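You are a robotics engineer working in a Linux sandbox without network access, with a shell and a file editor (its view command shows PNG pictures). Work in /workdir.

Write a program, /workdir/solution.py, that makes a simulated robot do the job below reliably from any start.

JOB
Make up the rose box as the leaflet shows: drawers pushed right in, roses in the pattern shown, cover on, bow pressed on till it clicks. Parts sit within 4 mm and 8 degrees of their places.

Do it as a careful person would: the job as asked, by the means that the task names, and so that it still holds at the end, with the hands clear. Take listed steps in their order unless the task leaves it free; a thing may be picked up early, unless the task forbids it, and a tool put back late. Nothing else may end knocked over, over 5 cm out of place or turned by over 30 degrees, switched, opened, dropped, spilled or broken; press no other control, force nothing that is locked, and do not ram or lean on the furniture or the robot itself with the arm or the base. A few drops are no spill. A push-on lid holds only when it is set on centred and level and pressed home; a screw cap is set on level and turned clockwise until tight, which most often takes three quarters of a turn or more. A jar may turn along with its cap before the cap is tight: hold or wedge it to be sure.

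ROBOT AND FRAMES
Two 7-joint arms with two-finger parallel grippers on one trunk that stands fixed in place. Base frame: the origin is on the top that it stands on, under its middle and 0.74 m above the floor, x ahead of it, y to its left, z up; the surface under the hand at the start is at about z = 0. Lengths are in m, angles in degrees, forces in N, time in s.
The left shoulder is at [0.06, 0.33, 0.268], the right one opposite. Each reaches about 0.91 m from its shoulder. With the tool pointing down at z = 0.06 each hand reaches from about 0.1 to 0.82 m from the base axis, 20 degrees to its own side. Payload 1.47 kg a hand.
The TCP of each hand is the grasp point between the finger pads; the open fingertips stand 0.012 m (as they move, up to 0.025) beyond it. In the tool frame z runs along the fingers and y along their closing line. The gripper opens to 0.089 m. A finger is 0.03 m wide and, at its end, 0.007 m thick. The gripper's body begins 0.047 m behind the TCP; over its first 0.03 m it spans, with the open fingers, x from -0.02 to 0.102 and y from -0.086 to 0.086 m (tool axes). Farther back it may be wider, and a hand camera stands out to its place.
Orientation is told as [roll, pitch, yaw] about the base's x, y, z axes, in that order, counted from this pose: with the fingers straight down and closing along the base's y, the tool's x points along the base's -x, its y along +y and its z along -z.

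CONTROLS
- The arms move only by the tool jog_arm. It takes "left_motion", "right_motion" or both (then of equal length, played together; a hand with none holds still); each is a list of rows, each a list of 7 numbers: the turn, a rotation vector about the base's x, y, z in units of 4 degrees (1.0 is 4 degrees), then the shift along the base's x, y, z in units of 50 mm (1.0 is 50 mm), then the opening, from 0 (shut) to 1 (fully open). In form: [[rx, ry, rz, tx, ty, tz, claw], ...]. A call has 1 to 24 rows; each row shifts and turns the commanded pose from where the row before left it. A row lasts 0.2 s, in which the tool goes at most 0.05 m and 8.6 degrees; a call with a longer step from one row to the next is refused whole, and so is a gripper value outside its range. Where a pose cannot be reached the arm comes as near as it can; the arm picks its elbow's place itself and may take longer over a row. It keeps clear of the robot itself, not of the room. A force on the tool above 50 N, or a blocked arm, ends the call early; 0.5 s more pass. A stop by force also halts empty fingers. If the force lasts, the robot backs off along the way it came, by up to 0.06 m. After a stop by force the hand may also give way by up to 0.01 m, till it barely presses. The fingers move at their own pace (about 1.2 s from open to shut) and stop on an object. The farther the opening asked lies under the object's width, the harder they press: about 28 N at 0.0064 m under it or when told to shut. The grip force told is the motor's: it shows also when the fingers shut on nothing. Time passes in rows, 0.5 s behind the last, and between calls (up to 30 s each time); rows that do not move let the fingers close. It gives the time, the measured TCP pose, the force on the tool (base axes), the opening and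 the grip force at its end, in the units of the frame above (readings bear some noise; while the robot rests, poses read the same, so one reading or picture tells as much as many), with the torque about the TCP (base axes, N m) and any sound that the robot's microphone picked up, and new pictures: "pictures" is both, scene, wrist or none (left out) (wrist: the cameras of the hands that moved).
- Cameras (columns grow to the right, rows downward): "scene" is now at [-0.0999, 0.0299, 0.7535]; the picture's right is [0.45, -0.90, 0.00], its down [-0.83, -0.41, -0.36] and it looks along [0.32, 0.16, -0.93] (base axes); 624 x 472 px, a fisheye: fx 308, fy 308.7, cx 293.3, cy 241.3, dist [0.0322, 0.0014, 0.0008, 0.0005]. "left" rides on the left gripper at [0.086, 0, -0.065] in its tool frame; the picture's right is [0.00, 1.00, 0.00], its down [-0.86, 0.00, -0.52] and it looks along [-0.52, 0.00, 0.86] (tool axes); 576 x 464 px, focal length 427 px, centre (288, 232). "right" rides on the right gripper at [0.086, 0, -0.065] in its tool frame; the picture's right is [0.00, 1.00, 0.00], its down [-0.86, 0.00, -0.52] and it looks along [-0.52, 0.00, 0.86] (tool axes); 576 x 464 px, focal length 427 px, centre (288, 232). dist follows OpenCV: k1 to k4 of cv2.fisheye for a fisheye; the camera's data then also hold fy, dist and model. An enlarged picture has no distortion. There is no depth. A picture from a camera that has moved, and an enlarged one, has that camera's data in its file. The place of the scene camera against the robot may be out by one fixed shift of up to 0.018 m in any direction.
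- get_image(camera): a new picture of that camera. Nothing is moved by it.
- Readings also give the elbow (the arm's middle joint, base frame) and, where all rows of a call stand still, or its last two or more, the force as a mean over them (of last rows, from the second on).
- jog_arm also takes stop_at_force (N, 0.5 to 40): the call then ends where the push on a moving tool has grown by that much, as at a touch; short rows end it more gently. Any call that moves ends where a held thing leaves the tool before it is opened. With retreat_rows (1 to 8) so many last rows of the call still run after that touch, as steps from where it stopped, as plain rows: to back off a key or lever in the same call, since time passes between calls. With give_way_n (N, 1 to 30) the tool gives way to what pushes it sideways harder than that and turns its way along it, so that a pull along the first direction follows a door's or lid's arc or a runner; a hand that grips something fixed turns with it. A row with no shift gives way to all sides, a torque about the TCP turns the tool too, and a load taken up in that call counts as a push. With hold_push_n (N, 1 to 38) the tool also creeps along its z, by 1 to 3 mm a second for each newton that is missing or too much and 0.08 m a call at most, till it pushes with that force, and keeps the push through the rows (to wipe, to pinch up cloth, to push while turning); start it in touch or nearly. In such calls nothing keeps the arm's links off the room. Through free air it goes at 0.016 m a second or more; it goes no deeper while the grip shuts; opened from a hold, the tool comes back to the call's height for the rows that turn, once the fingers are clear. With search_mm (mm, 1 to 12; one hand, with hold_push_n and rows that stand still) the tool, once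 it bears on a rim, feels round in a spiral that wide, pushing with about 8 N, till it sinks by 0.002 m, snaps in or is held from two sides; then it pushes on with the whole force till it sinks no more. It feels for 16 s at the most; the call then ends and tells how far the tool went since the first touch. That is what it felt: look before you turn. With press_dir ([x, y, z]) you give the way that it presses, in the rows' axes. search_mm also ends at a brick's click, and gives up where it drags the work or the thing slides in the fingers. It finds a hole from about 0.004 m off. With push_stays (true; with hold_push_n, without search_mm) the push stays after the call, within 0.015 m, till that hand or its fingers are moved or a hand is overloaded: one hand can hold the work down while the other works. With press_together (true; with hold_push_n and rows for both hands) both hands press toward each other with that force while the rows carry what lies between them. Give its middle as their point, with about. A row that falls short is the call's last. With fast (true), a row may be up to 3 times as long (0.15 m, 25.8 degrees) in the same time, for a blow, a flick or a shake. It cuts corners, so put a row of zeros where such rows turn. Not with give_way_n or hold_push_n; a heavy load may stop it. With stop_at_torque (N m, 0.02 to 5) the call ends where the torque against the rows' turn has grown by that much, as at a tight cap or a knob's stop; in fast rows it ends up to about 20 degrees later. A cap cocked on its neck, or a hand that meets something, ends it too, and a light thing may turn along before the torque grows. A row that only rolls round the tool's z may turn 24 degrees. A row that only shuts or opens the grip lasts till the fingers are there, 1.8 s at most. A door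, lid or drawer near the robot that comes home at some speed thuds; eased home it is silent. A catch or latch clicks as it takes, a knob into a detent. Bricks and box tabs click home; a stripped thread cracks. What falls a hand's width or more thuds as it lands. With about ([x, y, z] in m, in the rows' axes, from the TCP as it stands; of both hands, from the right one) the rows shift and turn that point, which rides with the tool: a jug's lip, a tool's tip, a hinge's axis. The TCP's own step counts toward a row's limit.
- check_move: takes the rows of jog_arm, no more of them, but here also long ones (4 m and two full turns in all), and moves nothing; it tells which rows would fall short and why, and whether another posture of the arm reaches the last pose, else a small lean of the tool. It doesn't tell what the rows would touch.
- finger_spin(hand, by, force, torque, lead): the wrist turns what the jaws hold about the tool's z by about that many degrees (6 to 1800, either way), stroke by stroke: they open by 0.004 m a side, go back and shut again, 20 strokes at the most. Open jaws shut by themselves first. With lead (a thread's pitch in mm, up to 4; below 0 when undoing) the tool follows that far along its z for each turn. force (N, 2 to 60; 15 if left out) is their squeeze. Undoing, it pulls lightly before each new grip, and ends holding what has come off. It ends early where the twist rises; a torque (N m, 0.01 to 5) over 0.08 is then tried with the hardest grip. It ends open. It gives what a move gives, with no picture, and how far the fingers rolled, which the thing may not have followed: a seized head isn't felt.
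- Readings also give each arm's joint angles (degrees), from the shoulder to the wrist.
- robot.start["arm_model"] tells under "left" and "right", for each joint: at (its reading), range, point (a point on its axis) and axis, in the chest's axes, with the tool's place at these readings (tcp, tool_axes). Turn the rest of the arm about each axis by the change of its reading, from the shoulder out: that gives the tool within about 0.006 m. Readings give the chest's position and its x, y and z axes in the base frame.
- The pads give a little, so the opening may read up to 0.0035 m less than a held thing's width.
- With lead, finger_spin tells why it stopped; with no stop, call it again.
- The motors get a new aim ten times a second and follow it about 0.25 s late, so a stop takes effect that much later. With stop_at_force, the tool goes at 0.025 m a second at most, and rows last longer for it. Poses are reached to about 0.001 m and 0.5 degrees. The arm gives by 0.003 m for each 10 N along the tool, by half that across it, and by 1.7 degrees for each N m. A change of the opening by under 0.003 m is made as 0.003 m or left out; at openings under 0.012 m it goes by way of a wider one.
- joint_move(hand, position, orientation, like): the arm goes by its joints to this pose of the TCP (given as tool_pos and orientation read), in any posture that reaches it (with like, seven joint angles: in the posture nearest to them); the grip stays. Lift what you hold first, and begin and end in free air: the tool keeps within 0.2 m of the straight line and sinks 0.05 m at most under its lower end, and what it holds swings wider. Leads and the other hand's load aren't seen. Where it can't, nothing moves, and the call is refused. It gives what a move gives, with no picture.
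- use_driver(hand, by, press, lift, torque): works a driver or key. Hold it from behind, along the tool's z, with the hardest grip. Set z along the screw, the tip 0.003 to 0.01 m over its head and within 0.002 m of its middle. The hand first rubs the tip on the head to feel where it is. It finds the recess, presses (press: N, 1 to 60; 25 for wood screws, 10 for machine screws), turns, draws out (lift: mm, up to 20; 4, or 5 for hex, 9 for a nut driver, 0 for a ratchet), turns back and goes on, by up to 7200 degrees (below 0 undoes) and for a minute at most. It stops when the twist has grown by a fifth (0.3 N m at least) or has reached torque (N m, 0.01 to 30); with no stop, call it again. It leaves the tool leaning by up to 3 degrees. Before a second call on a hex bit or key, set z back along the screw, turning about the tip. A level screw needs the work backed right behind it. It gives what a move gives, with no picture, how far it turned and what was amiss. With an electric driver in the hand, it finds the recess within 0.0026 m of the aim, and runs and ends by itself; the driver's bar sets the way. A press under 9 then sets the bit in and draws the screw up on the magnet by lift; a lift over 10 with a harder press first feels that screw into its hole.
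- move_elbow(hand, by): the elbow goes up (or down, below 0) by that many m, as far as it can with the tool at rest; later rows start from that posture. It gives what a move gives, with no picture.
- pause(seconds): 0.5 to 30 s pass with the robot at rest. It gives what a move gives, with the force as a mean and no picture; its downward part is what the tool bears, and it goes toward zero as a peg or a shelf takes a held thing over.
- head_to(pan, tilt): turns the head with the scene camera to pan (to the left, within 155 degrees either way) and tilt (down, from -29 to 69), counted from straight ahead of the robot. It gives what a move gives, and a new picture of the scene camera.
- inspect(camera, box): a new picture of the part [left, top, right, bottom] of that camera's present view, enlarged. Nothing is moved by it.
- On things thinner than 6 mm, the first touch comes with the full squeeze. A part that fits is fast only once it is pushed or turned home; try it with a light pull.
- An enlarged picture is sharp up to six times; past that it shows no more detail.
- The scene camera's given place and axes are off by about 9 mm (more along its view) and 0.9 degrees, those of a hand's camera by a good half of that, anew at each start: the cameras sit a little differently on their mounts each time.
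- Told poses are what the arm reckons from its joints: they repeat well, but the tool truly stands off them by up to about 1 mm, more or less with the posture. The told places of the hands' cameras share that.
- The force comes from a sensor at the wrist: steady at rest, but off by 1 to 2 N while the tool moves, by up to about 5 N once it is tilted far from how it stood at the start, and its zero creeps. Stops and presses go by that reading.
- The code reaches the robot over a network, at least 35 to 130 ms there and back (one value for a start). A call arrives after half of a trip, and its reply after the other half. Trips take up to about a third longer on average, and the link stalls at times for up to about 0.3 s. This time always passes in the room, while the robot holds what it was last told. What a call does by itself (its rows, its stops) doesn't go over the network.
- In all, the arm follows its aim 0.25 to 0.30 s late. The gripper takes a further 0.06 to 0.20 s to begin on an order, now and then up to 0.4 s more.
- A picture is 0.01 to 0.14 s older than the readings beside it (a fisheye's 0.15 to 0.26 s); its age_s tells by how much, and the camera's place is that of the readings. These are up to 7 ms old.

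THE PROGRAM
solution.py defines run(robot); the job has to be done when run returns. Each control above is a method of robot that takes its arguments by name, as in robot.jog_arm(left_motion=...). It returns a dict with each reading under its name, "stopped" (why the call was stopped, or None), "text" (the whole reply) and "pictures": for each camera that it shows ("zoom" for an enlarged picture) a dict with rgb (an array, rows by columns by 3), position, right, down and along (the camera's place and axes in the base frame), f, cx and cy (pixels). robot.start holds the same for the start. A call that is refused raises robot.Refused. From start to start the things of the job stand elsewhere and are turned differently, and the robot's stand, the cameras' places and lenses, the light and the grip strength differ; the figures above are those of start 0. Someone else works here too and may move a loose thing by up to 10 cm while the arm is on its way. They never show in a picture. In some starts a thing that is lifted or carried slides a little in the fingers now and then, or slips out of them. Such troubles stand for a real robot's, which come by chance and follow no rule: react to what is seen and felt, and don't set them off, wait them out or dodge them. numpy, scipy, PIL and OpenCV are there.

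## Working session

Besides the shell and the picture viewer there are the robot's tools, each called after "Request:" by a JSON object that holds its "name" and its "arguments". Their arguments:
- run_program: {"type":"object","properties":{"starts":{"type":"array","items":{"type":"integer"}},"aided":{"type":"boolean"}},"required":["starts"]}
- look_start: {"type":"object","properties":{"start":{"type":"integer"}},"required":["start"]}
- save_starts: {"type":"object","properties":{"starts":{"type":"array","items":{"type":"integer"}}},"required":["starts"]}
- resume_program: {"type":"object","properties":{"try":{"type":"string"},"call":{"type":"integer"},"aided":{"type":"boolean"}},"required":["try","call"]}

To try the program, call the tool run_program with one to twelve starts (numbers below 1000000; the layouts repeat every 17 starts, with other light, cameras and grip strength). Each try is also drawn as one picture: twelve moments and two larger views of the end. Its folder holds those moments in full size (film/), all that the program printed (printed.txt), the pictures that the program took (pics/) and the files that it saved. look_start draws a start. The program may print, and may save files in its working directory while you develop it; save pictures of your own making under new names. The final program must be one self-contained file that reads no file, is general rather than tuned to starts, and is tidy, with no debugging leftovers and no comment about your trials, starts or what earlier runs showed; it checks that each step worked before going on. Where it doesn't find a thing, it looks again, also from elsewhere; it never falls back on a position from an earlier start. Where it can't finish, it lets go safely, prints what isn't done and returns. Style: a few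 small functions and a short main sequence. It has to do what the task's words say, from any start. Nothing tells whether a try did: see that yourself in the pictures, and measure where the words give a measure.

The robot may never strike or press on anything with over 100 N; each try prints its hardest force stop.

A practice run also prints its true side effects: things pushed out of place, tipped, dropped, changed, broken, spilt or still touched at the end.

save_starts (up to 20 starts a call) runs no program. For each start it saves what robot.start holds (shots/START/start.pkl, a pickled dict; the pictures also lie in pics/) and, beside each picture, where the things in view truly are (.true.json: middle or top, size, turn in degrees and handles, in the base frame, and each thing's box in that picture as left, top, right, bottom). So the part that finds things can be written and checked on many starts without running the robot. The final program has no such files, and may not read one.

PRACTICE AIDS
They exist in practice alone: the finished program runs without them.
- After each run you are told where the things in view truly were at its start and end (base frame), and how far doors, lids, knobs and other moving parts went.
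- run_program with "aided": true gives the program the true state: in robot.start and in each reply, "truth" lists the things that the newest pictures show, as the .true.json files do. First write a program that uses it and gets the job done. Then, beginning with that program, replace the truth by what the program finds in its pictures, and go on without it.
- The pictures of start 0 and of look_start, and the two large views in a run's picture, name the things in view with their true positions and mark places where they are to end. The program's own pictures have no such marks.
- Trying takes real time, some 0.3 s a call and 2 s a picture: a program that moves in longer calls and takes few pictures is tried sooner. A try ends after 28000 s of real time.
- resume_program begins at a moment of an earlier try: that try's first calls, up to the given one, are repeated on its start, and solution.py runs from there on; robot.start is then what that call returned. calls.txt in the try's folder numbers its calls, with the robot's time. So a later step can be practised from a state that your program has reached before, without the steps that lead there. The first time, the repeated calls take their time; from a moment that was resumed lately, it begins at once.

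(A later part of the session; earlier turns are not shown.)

Request:
{"name": "run_program", "arguments": {"starts": [212,215,216,227,228,229,230,231,243,221,222,225]}}

```text
start 212: the program ran to its end; ended at 846 s after 457 calls; force stops 0; side effects: none; picture: runs/057_start212/film.png
truly, at the start (base frame, m): rose box middle [0.278, 0.308, 0.037], turned 7.0 degrees; soap drawer middle [0.419, 0.111, 0.015], turned 175.0 degrees; soap drawer middle [0.498, 0.082, 0.015], turned -180.0 degrees; soap rose middle [0.493, 0.61, 0.031], turned 123.0 degrees; soap rose middle [0.422, 0.553, 0.038], turned -90.0 degrees; soap rose middle [0.422, 0.318, 0.016], turned 118.0 degrees; soap rose middle [0.364, 0.611, 0.038], turned -90.0 degrees; soap rose middle [0.364, 0.553, 0.038], turned -90.0 degrees; soap rose middle [0.364, 0.495, 0.038], turned -90.0 degrees; soap rose middle [0.281, 0.714, 0.031], turned 172.0 degrees; soap rose middle [0.306, 0.553, 0.038], turned -90.0 degrees; soap rose middle [0.306, 0.495, 0.038], turned -90.0 degrees; soap rose middle [0.133, 0.64, 0.031], turned -32.0 degrees; soap rose middle [0.248, 0.553, 0.038], turned -90.0 degrees; soap rose middle [0.12, 0.492, 0.031], turned -107.0 degrees; clear cover middle [0.242, 0.103, 0.037], turned -5.0 degrees
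truly, at the end (base frame, m): rose box middle [0.279, 0.321, 0.037], turned 6.0 degrees; soap drawer middle [0.332, 0.289, 0.019], turned 6.0 degrees; soap drawer middle [0.233, 0.279, 0.019], turned 6.0 degrees; soap rose middle [0.199, 0.364, 0.078], turned -21.0 degrees; soap rose middle [0.309, 0.274, 0.078], turned -160.0 degrees; soap rose middle [0.298, 0.374, 0.078], turned 92.0 degrees; soap rose middle [0.258, 0.269, 0.078], turned -85.0 degrees; soap rose middle [0.205, 0.314, 0.078], turned -100.0 degrees; soap rose middle [0.209, 0.264, 0.078], turned -100.0 degrees; soap rose middle [0.303, 0.323, 0.078], turned 116.0 degrees; soap rose middle [0.353, 0.329, 0.078], turned -85.0 degrees; soap rose middle [0.359, 0.279, 0.078], turned -114.0 degrees; soap rose middle [0.348, 0.378, 0.078], turned 18.0 degrees; soap rose middle [0.249, 0.369, 0.078], turned -85.0 degrees; soap rose middle [0.254, 0.319, 0.078], turned 177.0 degrees; clear cover middle [0.28, 0.321, 0.103], turned 6.0 degrees
Looking again: a cover is not where it was.
The rose box is made up.

start 215: the program ran to its end; ended at 650 s after 417 calls; force stops 0; side effects: none; picture: runs/057_start215/film.png
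truly, at the start (base frame, m): rose box middle [0.289, -0.065, 0.037], turned -91.0 degrees; soap drawer middle [0.486, -0.163, 0.015], turned 171.0 degrees; soap drawer middle [0.526, -0.308, 0.015], turned 149.0 degrees; soap rose middle [0.457, 0.201, 0.038], turned -97.0 degrees; soap rose middle [0.45, 0.143, 0.038], turned -97.0 degrees; soap rose middle [0.444, 0.085, 0.038], turned -97.0 degrees; soap rose middle [0.4, 0.207, 0.038], turned -97.0 degrees; soap rose middle [0.393, 0.15, 0.038], turned -97.0 degrees; soap rose middle [0.386, 0.092, 0.038], turned -97.0 degrees; soap rose middle [0.386, 0.309, 0.031], turned 30.0 degrees; soap rose middle [0.335, 0.156, 0.038], turned -97.0 degrees; soap rose middle [0.329, 0.099, 0.038], turned -97.0 degrees; soap rose middle [0.153, 0.235, 0.031], turned -71.0 degrees; soap rose middle [0.093, 0.139, 0.031], turned -94.0 degrees; soap rose middle [0.119, 0.052, 0.031], turned 27.0 degrees; clear cover middle [0.316, -0.302, 0.037], turned 8.0 degrees
truly, at the end (base frame, m): rose box middle [0.298, -0.074, 0.037], turned -90.0 degrees; soap drawer middle [0.26, -0.024, 0.019], turned -90.0 degrees; soap drawer middle [0.261, -0.124, 0.019], turned -90.0 degrees; soap rose middle [0.249, -0.049, 0.078], turned -97.0 degrees; soap rose middle [0.249, -0.099, 0.078], turned -93.0 degrees; soap rose middle [0.249, -0.149, 0.078], turned -110.0 degrees; soap rose middle [0.299, -0.099, 0.078], turned 173.0 degrees; soap rose middle [0.299, -0.149, 0.078], turned -53.0 degrees; soap rose middle [0.249, 0.0, 0.078], turned -97.0 degrees; soap rose middle [0.349, -0.149, 0.078], turned 30.0 degrees; soap rose middle [0.299, 0.001, 0.078], turned -152.0 degrees; soap rose middle [0.299, -0.049, 0.078], turned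 -31.0 degrees; soap rose middle [0.349, 0.001, 0.078], turned -100.0 degrees; soap rose middle [0.349, -0.049, 0.078], turned -152.0 degrees; soap rose middle [0.349, -0.099, 0.078], turned 31.0 degrees; clear cover middle [0.297, -0.075, 0.103], turned 90.0 degrees
The rose box is made up.

start 216: the program ran to its end; ended at 644 s after 417 calls; force stops 0; side effects: none; picture: runs/057_start216/film.png
truly, at the start (base frame, m): rose box middle [0.309, -0.08, 0.037], turned -91.0 degrees; soap drawer middle [0.483, -0.133, 0.015], turned 172.0 degrees; soap drawer middle [0.559, -0.308, 0.015], turned 91.0 degrees; soap rose middle [0.422, 0.211, 0.038], turned -90.0 degrees; soap rose middle [0.422, 0.153, 0.038], turned -90.0 degrees; soap rose middle [0.422, 0.095, 0.038], turned -90.0 degrees; soap rose middle [0.364, 0.211, 0.038], turned -90.0 degrees; soap rose middle [0.364, 0.153, 0.038], turned -90.0 degrees; soap rose middle [0.364, 0.095, 0.038], turned -90.0 degrees; soap rose middle [0.306, 0.211, 0.038], turned -90.0 degrees; soap rose middle [0.306, 0.153, 0.038], turned -90.0 degrees; soap rose middle [0.306, 0.095, 0.038], turned -90.0 degrees; soap rose middle [0.345, 0.341, 0.031], turned 8.0 degrees; soap rose middle [0.077, 0.095, 0.031], turned -18.0 degrees; soap rose middle [0.174, -0.013, 0.031], turned 30.0 degrees; clear cover middle [0.302, -0.305, 0.037], turned 169.0 degrees
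truly, at the end (base frame, m): rose box middle [0.32, -0.079, 0.037], turned -91.0 degrees; soap drawer middle [0.283, -0.029, 0.019], turned -91.0 degrees; soap drawer middle [0.282, -0.129, 0.019], turned -91.0 degrees; soap rose middle [0.27, -0.053, 0.078], turned -1.0 degrees; soap rose middle [0.27, -0.103, 0.078], turned -90.0 degrees; soap rose middle [0.269, -0.154, 0.078], turned -101.0 degrees; soap rose middle [0.32, -0.104, 0.078], turned -61.0 degrees; soap rose middle [0.318, -0.154, 0.078], turned -106.0 degrees; soap rose middle [0.271, -0.004, 0.078], turned -106.0 degrees; soap rose middle [0.369, -0.154, 0.078], turned -91.0 degrees; soap rose middle [0.321, -0.005, 0.078], turned -61.0 degrees; soap rose middle [0.32, -0.054, 0.078], turned -17.0 degrees; soap rose middle [0.37, -0.005, 0.078], turned 6.0 degrees; soap rose middle [0.37, -0.055, 0.078], turned 28.0 degrees; soap rose middle [0.369, -0.105, 0.078], turned 124.0 degrees; clear cover middle [0.32, -0.08, 0.103], turned 89.0 degrees
Looking again: the fingers met something above a purple rose.
The rose box is made up.

start 227: the program ran to its end; ended at 1021 s after 567 calls; force stops 0; side effects: none; picture: runs/057_start227/film.png
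truly, at the start (base frame, m): rose box middle [0.256, -0.053, 0.037], turned -93.0 degrees; soap drawer middle [0.43, -0.129, 0.015], turned -170.0 degrees; soap drawer middle [0.607, -0.296, 0.015], turned 141.0 degrees; soap rose middle [0.529, 0.236, 0.034], turned 149.0 degrees; soap rose middle [0.436, 0.163, 0.038], turned -87.0 degrees; soap rose middle [0.439, 0.105, 0.038], turned -87.0 degrees; soap rose middle [0.482, 0.311, 0.031], turned -17.0 degrees; soap rose middle [0.378, 0.16, 0.038], turned -87.0 degrees; soap rose middle [0.381, 0.103, 0.038], turned -87.0 degrees; soap rose middle [0.308, 0.4, 0.016], turned 3.0 degrees; soap rose middle [0.32, 0.158, 0.038], turned -87.0 degrees; soap rose middle [0.323, 0.1, 0.038], turned -87.0 degrees; soap rose middle [0.117, 0.226, 0.031], turned 178.0 degrees; soap rose middle [0.262, 0.155, 0.038], turned -87.0 degrees; soap rose middle [0.265, 0.097, 0.038], turned -87.0 degrees; clear cover middle [0.291, -0.309, 0.037], turned -1.0 degrees
truly, at the end (base frame, m): rose box middle [0.264, -0.059, 0.037], turned -96.0 degrees; soap drawer middle [0.232, -0.006, 0.019], turned -96.0 degrees; soap drawer middle [0.222, -0.106, 0.019], turned -96.0 degrees; soap rose middle [0.217, -0.029, 0.078], turned -36.0 degrees; soap rose middle [0.212, -0.079, 0.078], turned -108.0 degrees; soap rose middle [0.207, -0.129, 0.078], turned -64.0 degrees; soap rose middle [0.261, -0.084, 0.078], turned 38.0 degrees; soap rose middle [0.256, -0.134, 0.078], turned -95.0 degrees; soap rose middle [0.221, 0.021, 0.078], turned -64.0 degrees; soap rose middle [0.321, 0.01, 0.078], turned -41.0 degrees; soap rose middle [0.271, 0.015, 0.078], turned -106.0 degrees; soap rose middle [0.267, -0.034, 0.078], turned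 -93.0 degrees; soap rose middle [0.306, -0.138, 0.078], turned -98.0 degrees; soap rose middle [0.316, -0.04, 0.078], turned -62.0 degrees; soap rose middle [0.311, -0.089, 0.078], turned -78.0 degrees; clear cover middle [0.264, -0.06, 0.103], turned 84.0 degrees
Looking again: the fingers met something above a white rose.
Looking again: the fingers met something above a red rose.
Looking again: the fingers met something above a red rose.
The rose box is made up.

start 228: the program ran to its end; ended at 713 s after 417 calls; force stops 0; side effects: none; picture: runs/057_start228/film.png
truly, at the start (base frame, m): rose box middle [0.296, 0.344, 0.037], turned 11.0 degrees; soap drawer middle [0.486, 0.244, 0.015], turned 170.0 degrees; soap drawer middle [0.426, 0.084, 0.015], turned -174.0 degrees; soap rose middle [0.422, 0.611, 0.038], turned -90.0 degrees; soap rose middle [0.422, 0.553, 0.038], turned -90.0 degrees; soap rose middle [0.417, 0.69, 0.031], turned 8.0 degrees; soap rose middle [0.364, 0.553, 0.038], turned -90.0 degrees; soap rose middle [0.306, 0.611, 0.038], turned -90.0 degrees; soap rose middle [0.306, 0.553, 0.038], turned -90.0 degrees; soap rose middle [0.306, 0.495, 0.038], turned -90.0 degrees; soap rose middle [0.272, 0.693, 0.031], turned 118.0 degrees; soap rose middle [0.087, 0.515, 0.031], turned -1.0 degrees; clear cover middle [0.225, 0.108, 0.037], turned -9.0 degrees; dotted bow middle [0.475, 0.384, 0.015], turned -105.0 degrees; header card middle [0.468, -0.115, 0.069], turned -90.0 degrees; rose tester bottle middle [0.361, -0.046, 0.037], turned -90.0 degrees
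truly, at the end (base frame, m): rose box middle [0.298, 0.355, 0.037], turned 10.0 degrees; soap drawer middle [0.354, 0.328, 0.019], turned 10.0 degrees; soap drawer middle [0.256, 0.31, 0.019], turned 10.0 degrees; soap rose middle [0.282, 0.302, 0.078], turned -156.0 degrees; soap rose middle [0.332, 0.31, 0.078], turned -77.0 degrees; soap rose middle [0.233, 0.292, 0.078], turned -110.0 degrees; soap rose middle [0.216, 0.391, 0.078], turned -27.0 degrees; soap rose middle [0.224, 0.341, 0.078], turned -94.0 degrees; soap rose middle [0.38, 0.319, 0.078], turned -125.0 degrees; soap rose middle [0.322, 0.359, 0.078], turned -65.0 degrees; soap rose middle [0.371, 0.368, 0.078], turned -65.0 degrees; soap rose middle [0.273, 0.351, 0.078], turned -113.0 degrees; soap rose middle [0.363, 0.417, 0.078], turned 68.0 degrees; soap rose middle [0.264, 0.4, 0.078], turned -66.0 degrees; soap rose middle [0.313, 0.409, 0.078], turned -20.0 degrees; clear cover middle [0.299, 0.355, 0.103], turned 10.0 degrees
The rose box is made up.

start 229: the program ran to its end; ended at 779 s after 449 calls; force stops 0; side effects: none; picture: runs/057_start229/film.png
truly, at the start (base frame, m): rose box middle [0.278, 0.307, 0.037], turned 7.0 degrees; soap drawer middle [0.419, 0.111, 0.015], turned 175.0 degrees; soap drawer middle [0.498, 0.081, 0.015], turned -180.0 degrees; soap rose middle [0.493, 0.61, 0.031], turned 123.0 degrees; soap rose middle [0.422, 0.553, 0.038], turned -90.0 degrees; soap rose middle [0.422, 0.318, 0.016], turned 118.0 degrees; soap rose middle [0.364, 0.611, 0.038], turned -90.0 degrees; soap rose middle [0.364, 0.553, 0.038], turned -90.0 degrees; soap rose middle [0.364, 0.495, 0.038], turned -90.0 degrees; soap rose middle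 [0.306, 0.553, 0.038], turned -90.0 degrees; soap rose middle [0.306, 0.495, 0.038], turned -90.0 degrees; clear cover middle [0.242, 0.102, 0.037], turned -5.0 degrees; dotted bow middle [0.467, 0.305, 0.015], turned 161.0 degrees; rose tester bottle middle [0.361, -0.046, 0.037], turned -90.0 degrees; lilac tester bottle middle [0.315, -0.046, 0.037], turned -90.0 degrees; header card middle [0.468, -0.115, 0.069], turned -90.0 degrees
truly, at the end (base frame, m): rose box middle [0.279, 0.324, 0.037], turned 6.0 degrees; soap drawer middle [0.333, 0.291, 0.019], turned 6.0 degrees; soap drawer middle [0.233, 0.281, 0.019], turned 6.0 degrees; soap rose middle [0.2, 0.366, 0.078], turned 62.0 degrees; soap rose middle [0.31, 0.276, 0.078], turned -68.0 degrees; soap rose middle [0.3, 0.375, 0.078], turned 95.0 degrees; soap rose middle [0.259, 0.272, 0.078], turned -84.0 degrees; soap rose middle [0.205, 0.316, 0.078], turned -145.0 degrees; soap rose middle [0.21, 0.266, 0.078], turned 96.0 degrees; soap rose middle [0.304, 0.325, 0.078], turned 130.0 degrees; soap rose middle [0.354, 0.331, 0.078], turned -84.0 degrees; soap rose middle [0.36, 0.281, 0.078], turned -84.0 degrees; soap rose middle [0.349, 0.381, 0.078], turned 20.0 degrees; soap rose middle [0.25, 0.371, 0.078], turned -157.0 degrees; soap rose middle [0.255, 0.321, 0.078], turned -130.0 degrees; clear cover middle [0.281, 0.323, 0.103], turned 6.0 degrees
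Looking again: the fingers met something above a white rose.
The rose box is made up.

start 230: the program ran to its end; ended at 716 s after 417 calls; force stops 0; side effects: none; picture: runs/057_start230/film.png
truly, at the start (base frame, m): rose box middle [0.286, -0.088, 0.037], turned 84.0 degrees; soap drawer middle [0.458, -0.119, 0.015], turned -171.0 degrees; soap drawer middle [0.551, -0.321, 0.015], turned 100.0 degrees; soap rose middle [0.486, 0.287, 0.031], turned 158.0 degrees; soap rose middle [0.517, 0.164, 0.031], turned -137.0 degrees; soap rose middle [0.422, 0.095, 0.038], turned -90.0 degrees; soap rose middle [0.378, 0.278, 0.031], turned 10.0 degrees; soap rose middle [0.364, 0.153, 0.038], turned -90.0 degrees; soap rose middle [0.364, 0.095, 0.038], turned -90.0 degrees; soap rose middle [0.283, 0.334, 0.031], turned -122.0 degrees; soap rose middle [0.306, 0.153, 0.038], turned -90.0 degrees; soap rose middle [0.306, 0.095, 0.038], turned -90.0 degrees; soap rose middle [0.116, 0.207, 0.031], turned 33.0 degrees; soap rose middle [0.248, 0.153, 0.038], turned -90.0 degrees; soap rose middle [0.248, 0.095, 0.038], turned -90.0 degrees; clear cover middle [0.335, -0.303, 0.037], turned 0.0 degrees
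truly, at the end (base frame, m): rose box middle [0.277, -0.089, 0.037], turned 83.0 degrees; soap rose middle [0.323, -0.121, 0.078], turned -164.0 degrees; soap rose middle [0.329, -0.07, 0.078], turned 65.0 degrees; soap rose middle [0.336, -0.021, 0.078], turned -82.0 degrees; soap rose middle [0.218, -0.158, 0.078], turned 1.0 degrees; soap rose middle [0.286, -0.015, 0.078], turned -8.0 degrees; soap rose middle [0.317, -0.17, 0.078], turned -68.0 degrees; soap rose middle [0.28, -0.065, 0.078], turned -129.0 degrees; soap rose middle [0.267, -0.164, 0.078], turned -128.0 degrees; soap rose middle [0.274, -0.114, 0.078], turned -98.0 degrees; soap rose middle [0.236, -0.009, 0.078], turned 26.0 degrees; soap rose middle [0.224, -0.107, 0.078], turned -128.0 degrees; soap rose middle [0.23, -0.058, 0.078], turned -113.0 degrees; clear cover middle [0.276, -0.089, 0.103], turned 83.0 degrees; dotted bow middle [0.276, -0.089, 0.135], turned -91.0 degrees; header card middle [0.468, -0.515, 0.069], turned -90.0 degrees
The rose box is made up.

start 231: the program ran to its end; ended at 865 s after 510 calls; force stops 0; side effects: none; picture: runs/057_start231/film.png
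truly, at the start (base frame, m): rose box middle [0.21, -0.044, 0.037], turned 176.0 degrees; soap drawer middle [0.459, -0.124, 0.015], turned 50.0 degrees; soap drawer middle [0.462, -0.268, 0.015], turned 154.0 degrees; soap rose middle [0.457, 0.283, 0.031], turned 130.0 degrees; soap rose middle [0.422, 0.153, 0.038], turned -90.0 degrees; soap rose middle [0.422, 0.095, 0.038], turned -90.0 degrees; soap rose middle [0.322, 0.314, 0.031], turned -167.0 degrees; soap rose middle [0.364, 0.153, 0.038], turned -90.0 degrees; soap rose middle [0.364, 0.095, 0.038], turned -90.0 degrees; soap rose middle [0.306, 0.211, 0.038], turned -90.0 degrees; soap rose middle [0.306, 0.153, 0.038], turned -90.0 degrees; soap rose middle [0.306, 0.095, 0.038], turned -90.0 degrees; soap rose middle [0.275, 0.404, 0.016], turned -163.0 degrees; soap rose middle [0.248, 0.153, 0.038], turned -90.0 degrees; soap rose middle [0.103, 0.132, 0.031], turned -32.0 degrees; clear cover middle [0.27, -0.255, 0.037], turned -177.0 degrees
truly, at the end (base frame, m): rose box middle [0.214, -0.042, 0.037], turned 178.0 degrees; soap rose middle [0.189, -0.042, 0.078], turned 147.0 degrees; soap rose middle [0.191, 0.008, 0.078], turned -106.0 degrees; soap rose middle [0.141, 0.01, 0.078], turned 164.0 degrees; soap rose middle [0.287, -0.094, 0.078], turned -168.0 degrees; soap rose middle [0.14, -0.039, 0.078], turned -106.0 degrees; soap rose middle [0.291, 0.005, 0.078], turned -62.0 degrees; soap rose middle [0.241, 0.007, 0.078], turned -61.0 degrees; soap rose middle [0.29, -0.045, 0.078], turned -91.0 degrees; soap rose middle [0.24, -0.042, 0.078], turned -136.0 degrees; soap rose middle [0.138, -0.09, 0.078], turned 102.0 degrees; soap rose middle [0.238, -0.093, 0.078], turned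 -107.0 degrees; soap rose middle [0.188, -0.091, 0.078], turned -63.0 degrees; clear cover middle [0.215, -0.043, 0.103], turned 178.0 degrees; dotted bow middle [0.215, -0.043, 0.135], turned -76.0 degrees; header card middle [0.468, -0.515, 0.069], turned -90.0 degrees
Looking again: a drawer is not where it was.
The rose box is made up.

start 243: the program ran to its end; ended at 893 s after 504 calls; force stops 0; side effects: none; picture: runs/057_start243/film.png
truly, at the start (base frame, m): rose box middle [0.28, 0.318, 0.037], turned -92.0 degrees; soap drawer middle [0.416, 0.139, 0.015], turned 176.0 degrees; soap drawer middle [0.557, 0.074, 0.015], turned -163.0 degrees; soap rose middle [0.497, 0.609, 0.031], turned 95.0 degrees; soap rose middle [0.408, 0.562, 0.038], turned -89.0 degrees; soap rose middle [0.409, 0.504, 0.038], turned -89.0 degrees; soap rose middle [0.283, 0.692, 0.031], turned -22.0 degrees; soap rose middle [0.35, 0.561, 0.038], turned -89.0 degrees; soap rose middle [0.291, 0.618, 0.038], turned -89.0 degrees; soap rose middle [0.292, 0.56, 0.038], turned -89.0 degrees; soap rose middle [0.077, 0.597, 0.031], turned 57.0 degrees; soap rose middle [0.234, 0.559, 0.038], turned -89.0 degrees; clear cover middle [0.25, 0.086, 0.037], turned 1.0 degrees; dotted bow middle [0.438, 0.364, 0.015], turned -89.0 degrees; header card middle [0.468, -0.115, 0.069], turned -90.0 degrees; rose tester bottle middle [0.361, -0.046, 0.037], turned -90.0 degrees
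truly, at the end (base frame, m): rose box middle [0.286, 0.318, 0.037], turned -92.0 degrees; soap drawer middle [0.246, 0.269, 0.019], turned -92.0 degrees; soap rose middle [0.339, 0.391, 0.078], turned 73.0 degrees; soap rose middle [0.235, 0.295, 0.078], turned -137.0 degrees; soap rose middle [0.239, 0.395, 0.078], turned -43.0 degrees; soap rose middle [0.333, 0.241, 0.078], turned -83.0 degrees; soap rose middle [0.289, 0.393, 0.078], turned -137.0 degrees; soap rose middle [0.335, 0.291, 0.078], turned -80.0 degrees; soap rose middle [0.286, 0.293, 0.078], turned -126.0 degrees; soap rose middle [0.337, 0.341, 0.078], turned -125.0 degrees; soap rose middle [0.233, 0.245, 0.078], turned -121.0 degrees; soap rose middle [0.237, 0.344, 0.078], turned 58.0 degrees; soap rose middle [0.283, 0.243, 0.078], turned -76.0 degrees; soap rose middle [0.288, 0.343, 0.078], turned -17.0 degrees; clear cover middle [0.287, 0.318, 0.103], turned 88.0 degrees; dotted bow middle [0.287, 0.318, 0.135], turned -90.0 degrees
Looking again: a red rose is not where it was.
The rose box is made up.

start 221: the program ran to its end; ended at 883 s after 496 calls; force stops 0; side effects: none; picture: runs/057_start221/film.png
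truly, at the start (base frame, m): rose box middle [0.251, -0.096, 0.037], turned 9.0 degrees; soap drawer middle [0.429, -0.133, 0.015], turned -175.0 degrees; soap drawer middle [0.508, -0.317, 0.015], turned -174.0 degrees; soap rose middle [0.392, 0.299, 0.031], turned 35.0 degrees; soap rose middle [0.34, 0.134, 0.038], turned -95.0 degrees; soap rose middle [0.335, 0.076, 0.038], turned -95.0 degrees; soap rose middle [0.288, 0.197, 0.038], turned -95.0 degrees; soap rose middle [0.283, 0.14, 0.038], turned -95.0 degrees; soap rose middle [0.277, 0.082, 0.038], turned -95.0 degrees; soap rose middle [0.239, 0.381, 0.016], turned -13.0 degrees; soap rose middle [0.225, 0.145, 0.038], turned -95.0 degrees; soap rose middle [0.219, 0.087, 0.038], turned -95.0 degrees; soap rose middle [0.306, 0.283, 0.031], turned -19.0 degrees; soap rose middle [0.167, 0.15, 0.038], turned -95.0 degrees; soap rose middle [0.162, 0.093, 0.038], turned -95.0 degrees; clear cover middle [0.302, -0.296, 0.037], turned -1.0 degrees
truly, at the end (base frame, m): rose box middle [0.246, -0.101, 0.037], turned 9.0 degrees; soap drawer middle [0.301, -0.13, 0.019], turned 9.0 degrees; soap rose middle [0.271, -0.097, 0.078], turned 78.0 degrees; soap rose middle [0.172, -0.112, 0.078], turned -109.0 degrees; soap rose middle [0.18, -0.161, 0.078], turned 128.0 degrees; soap rose middle [0.23, -0.153, 0.078], turned -160.0 degrees; soap rose middle [0.214, -0.056, 0.078], turned -99.0 degrees; soap rose middle [0.263, -0.048, 0.078], turned -54.0 degrees; soap rose middle [0.165, -0.063, 0.078], turned -156.0 degrees; soap rose middle [0.32, -0.09, 0.078], turned -80.0 degrees; soap rose middle [0.222, -0.104, 0.078], turned -115.0 degrees; soap rose middle [0.313, -0.04, 0.078], turned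 -25.0 degrees; soap rose middle [0.279, -0.146, 0.078], turned -99.0 degrees; soap rose middle [0.328, -0.138, 0.078], turned -84.0 degrees; clear cover middle [0.245, -0.101, 0.103], turned -171.0 degrees; dotted bow middle [0.245, -0.101, 0.135], turned 50.0 degrees
Looking again: a cover is not where it was.
The rose box is made up.

start 222: the program ran to its end; ended at 761 s after 478 calls; force stops 0; side effects: none; picture: runs/057_start222/film.png
truly, at the start (base frame, m): rose box middle [0.255, -0.076, 0.037], turned 147.0 degrees; soap drawer middle [0.451, -0.103, 0.015], turned 165.0 degrees; soap drawer middle [0.522, -0.332, 0.015], turned 170.0 degrees; soap rose middle [0.448, 0.314, 0.031], turned -12.0 degrees; soap rose middle [0.446, 0.165, 0.038], turned -89.0 degrees; soap rose middle [0.447, 0.107, 0.038], turned -89.0 degrees; soap rose middle [0.388, 0.222, 0.038], turned -89.0 degrees; soap rose middle [0.388, 0.164, 0.038], turned -89.0 degrees; soap rose middle [0.389, 0.106, 0.038], turned -89.0 degrees; soap rose middle [0.33, 0.221, 0.038], turned -89.0 degrees; soap rose middle [0.33, 0.163, 0.038], turned -89.0 degrees; soap rose middle [0.331, 0.105, 0.038], turned -89.0 degrees; soap rose middle [0.053, 0.168, 0.031], turned -18.0 degrees; soap rose middle [0.19, 0.168, 0.031], turned 110.0 degrees; soap rose middle [0.273, 0.105, 0.038], turned -89.0 degrees; clear cover middle [0.322, -0.302, 0.037], turned 0.0 degrees
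truly, at the end (base frame, m): rose box middle [0.253, -0.072, 0.037], turned 145.0 degrees; soap drawer middle [0.315, -0.069, 0.019], turned 145.0 degrees; soap drawer middle [0.234, -0.013, 0.019], turned 145.0 degrees; soap rose middle [0.287, -0.156, 0.078], turned -51.0 degrees; soap rose middle [0.262, -0.017, 0.078], turned -66.0 degrees; soap rose middle [0.22, 0.013, 0.078], turned -96.0 degrees; soap rose middle [0.302, -0.045, 0.078], turned -82.0 degrees; soap rose middle [0.192, -0.029, 0.078], turned -96.0 degrees; soap rose middle [0.343, -0.073, 0.078], turned -65.0 degrees; soap rose middle [0.233, -0.057, 0.078], turned -140.0 degrees; soap rose middle [0.315, -0.114, 0.078], turned -126.0 degrees; soap rose middle [0.274, -0.086, 0.078], turned -67.0 degrees; soap rose middle [0.164, -0.069, 0.078], turned -28.0 degrees; soap rose middle [0.245, -0.127, 0.078], turned 104.0 degrees; soap rose middle [0.205, -0.099, 0.078], turned -124.0 degrees; clear cover middle [0.254, -0.071, 0.103], turned -35.0 degrees
Looking again: the fingers missed a bow.
The rose box is made up.

start 225: the program ran to its end; ended at 993 s after 558 calls; force stops 0; side effects: none; picture: runs/057_start225/film.png
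truly, at the start (base frame, m): rose box middle [0.319, 0.126, 0.037], turned -98.0 degrees; soap drawer middle [0.459, 0.078, 0.015], turned 178.0 degrees; soap drawer middle [0.517, -0.13, 0.015], turned 159.0 degrees; soap rose middle [0.464, 0.407, 0.038], turned -91.0 degrees; soap rose middle [0.464, 0.349, 0.038], turned -91.0 degrees; soap rose middle [0.463, 0.291, 0.038], turned -91.0 degrees; soap rose middle [0.472, 0.472, 0.031], turned -3.0 degrees; soap rose middle [0.406, 0.35, 0.038], turned -91.0 degrees; soap rose middle [0.405, 0.292, 0.038], turned -91.0 degrees; soap rose middle [0.346, 0.474, 0.031], turned 82.0 degrees; soap rose middle [0.348, 0.35, 0.038], turned -91.0 degrees; soap rose middle [0.347, 0.292, 0.038], turned -91.0 degrees; soap rose middle [0.168, 0.36, 0.031], turned -172.0 degrees; soap rose middle [0.153, 0.176, 0.031], turned -2.0 degrees; clear cover middle [0.309, -0.101, 0.037], turned -5.0 degrees; dotted bow middle [0.48, 0.215, 0.015], turned -90.0 degrees
truly, at the end (base frame, m): rose box middle [0.324, 0.126, 0.037], turned -95.0 degrees; soap drawer middle [0.282, 0.08, 0.019], turned -95.0 degrees; soap drawer middle [0.291, 0.179, 0.019], turned -95.0 degrees; soap rose middle [0.277, 0.156, 0.078], turned -66.0 degrees; soap rose middle [0.317, 0.052, 0.078], turned -96.0 degrees; soap rose middle [0.268, 0.056, 0.078], turned -96.0 degrees; soap rose middle [0.368, 0.046, 0.078], turned -8.0 degrees; soap rose middle [0.331, 0.2, 0.078], turned -95.0 degrees; soap rose middle [0.282, 0.205, 0.078], turned -110.0 degrees; soap rose middle [0.381, 0.196, 0.078], turned 76.0 degrees; soap rose middle [0.377, 0.146, 0.078], turned -81.0 degrees; soap rose middle [0.326, 0.151, 0.078], turned -51.0 degrees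; soap rose middle [0.323, 0.101, 0.078], turned -170.0 degrees; soap rose middle [0.272, 0.105, 0.078], turned 25.0 degrees; soap rose middle [0.372, 0.096, 0.078], turned -7.0 degrees; clear cover middle [0.324, 0.126, 0.103], turned -95.0 degrees
Looking again: the fingers met something above a white rose.
Looking again: the left arm was held up.
Looking again: a white rose is not where it was.
The rose box is made up.
```

```bash
cd /workdir && cmp solution.py tmp/final_057.py && echo same && cd dev && python3 endchk.py 057 212:0.279,0.321,6 215:0.298,-0.074,-90 216:0.32,-0.079,-91 227:0.264,-0.059,-96 228:0.298,0.355,10 229:0.279,0.324,6 230:0.277,-0.089,83 231:0.214,-0.042,178 243:0.286,0.318,-92 221:0.246,-0.101,9 222:0.253,-0.072,145 225:0.324,0.126,-95
```

```text
same
```

```bash
cd /workdir/dev && cat endchk.py && ls ../runs | tail -15
```

```text
"""endchk.py RUN start:x,y,yaw ...  top view of the filled box in its true axes (drawers at the bottom), and the last scene"""
from st import *
run=sys.argv[1]; tiles=[]
for a in sys.argv[2:]:
    s,p=a.split(':'); x,y,yaw=map(float,p.split(',')); d=f'/workdir/runs/{run}_start{s}'
    box=P.Thing('box',np.array([x,y,0])).turned(yaw)
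    fs=sorted([f for f in glob.glob(d+'/pics/*.png') if 'left' in f or 'right' in f],key=lambda f:int(f.split('/')[-1].split('_')[0]))
    u,v=np.meshgrid(np.linspace(-0.125,0.125,240),np.linspace(0.1,-0.1,192))
    best=None
    for f in fs[-25:]:
        j=json.load(open(f[:-4]+'.json')); e=np.array(j['position']); al=np.array(j['along'])
        hit=e+al*(0.074-e[2])/al[2]
        if P.norm(hit[:2]-[x,y])<0.02 and abs(P.norm(hit-e)-0.25)<0.01: best=f
    V=P.View(P.Camera(),pic(best)); px=V.pixels(box.place(np.stack([u,v,0*u+0.088],-1))).astype(np.float32)
    top=cv2.remap(V.picture['rgb'],px,None,cv2.INTER_LINEAR)
    top=np.uint8(255*(top/255.)**0.7)
    sc=cv2.imread(sorted(glob.glob(d+'/film/11_*.png'))[0])[...,::-1]
    j=json.load(open(sorted(glob.glob(d+'/pics/*scene.json'))[-1]))
    ray=P.unit(np.array([x,y,0.1])-j['position'])@np.array([j['right'],j['down'],j['along']]).T
    c=(np.array([j['cx'],j['cy']])+j['f']*np.arccos(ray[2])*P.unit(ray[:2]))*sc.shape[1]/624
    crop=cv2.resize(cv2.getRectSubPix(np.ascontiguousarray(sc),(150*sc.shape[1]//624,120*sc.shape[1]//624),tuple(map(float,c))),(240,192))
    t=np.vstack([top,crop]).copy(); cv2.putText(t,s,(3,14),0,0.5,(255,255,0),1); tiles.append(t)
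while len(tiles)%5: tiles.append(0*tiles[0])
cv2.imwrite('/workdir/tmp/a.png',np.vstack([np.hstack(tiles[i:i+5]) for i in range(0,len(tiles),5)])[...,::-1])
056_start213
056_start214
056_start226
057_start212
057_start215
057_start216
057_start221
057_start222
057_start225
057_start227
057_start228
057_start229
057_start230
057_start231
057_start243
```

View /workdir/tmp/a.png

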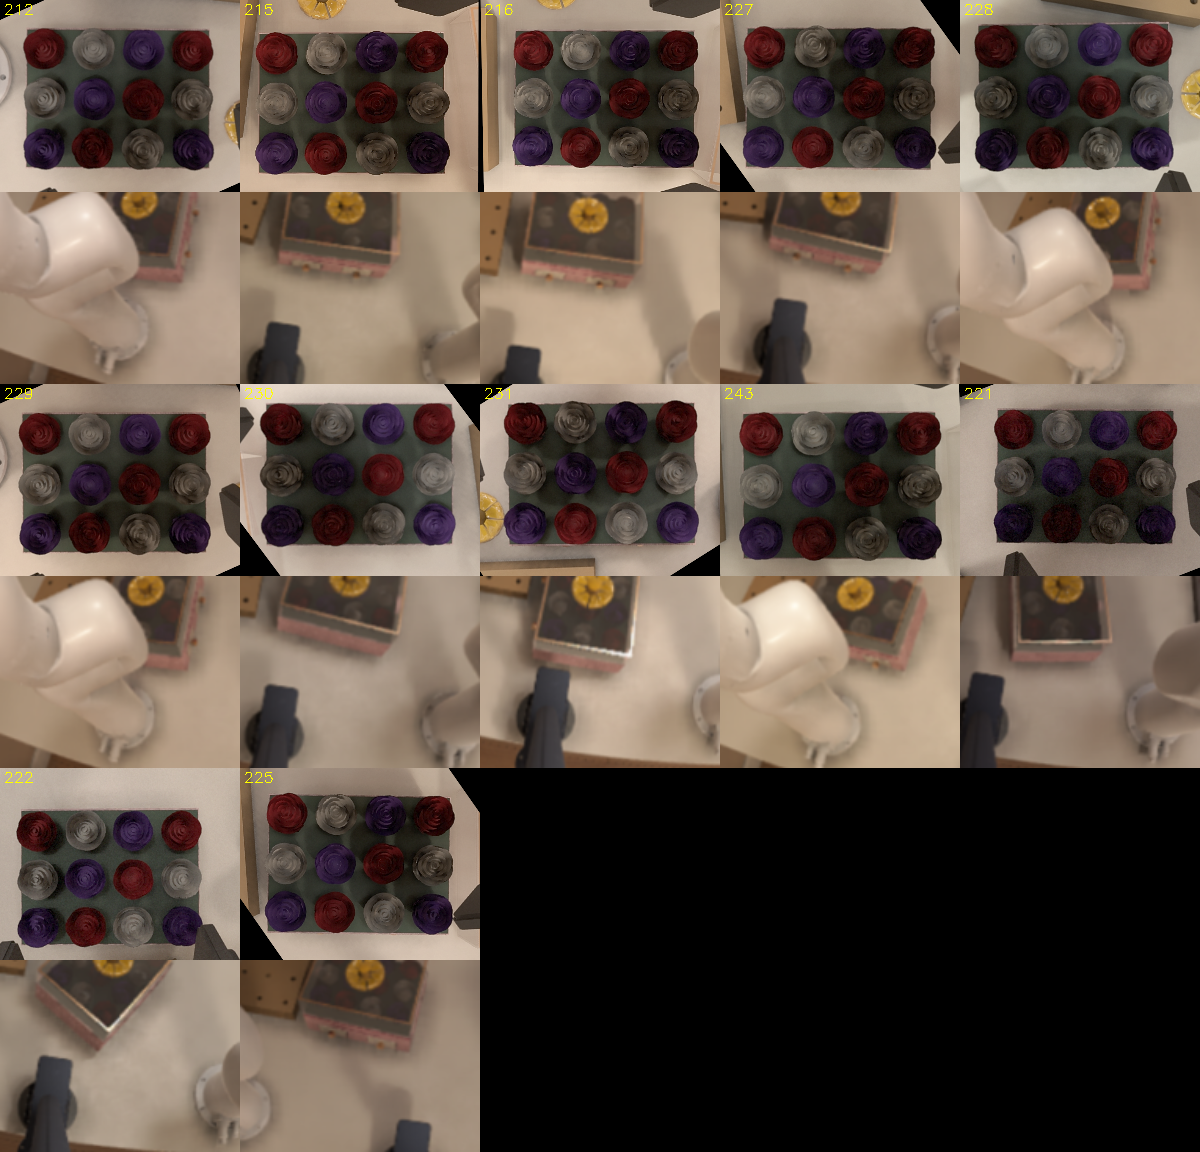

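```bash
cd /workdir && ls -la tmp/a.png solution.py && cmp solution.py tmp/final_057.py && echo same
```

```text
-rw-r--r-- 1 agent agent  113571 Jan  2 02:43 solution.py
-rw-r--r-- 1 agent agent 1449083 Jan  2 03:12 tmp/a.png
same
```

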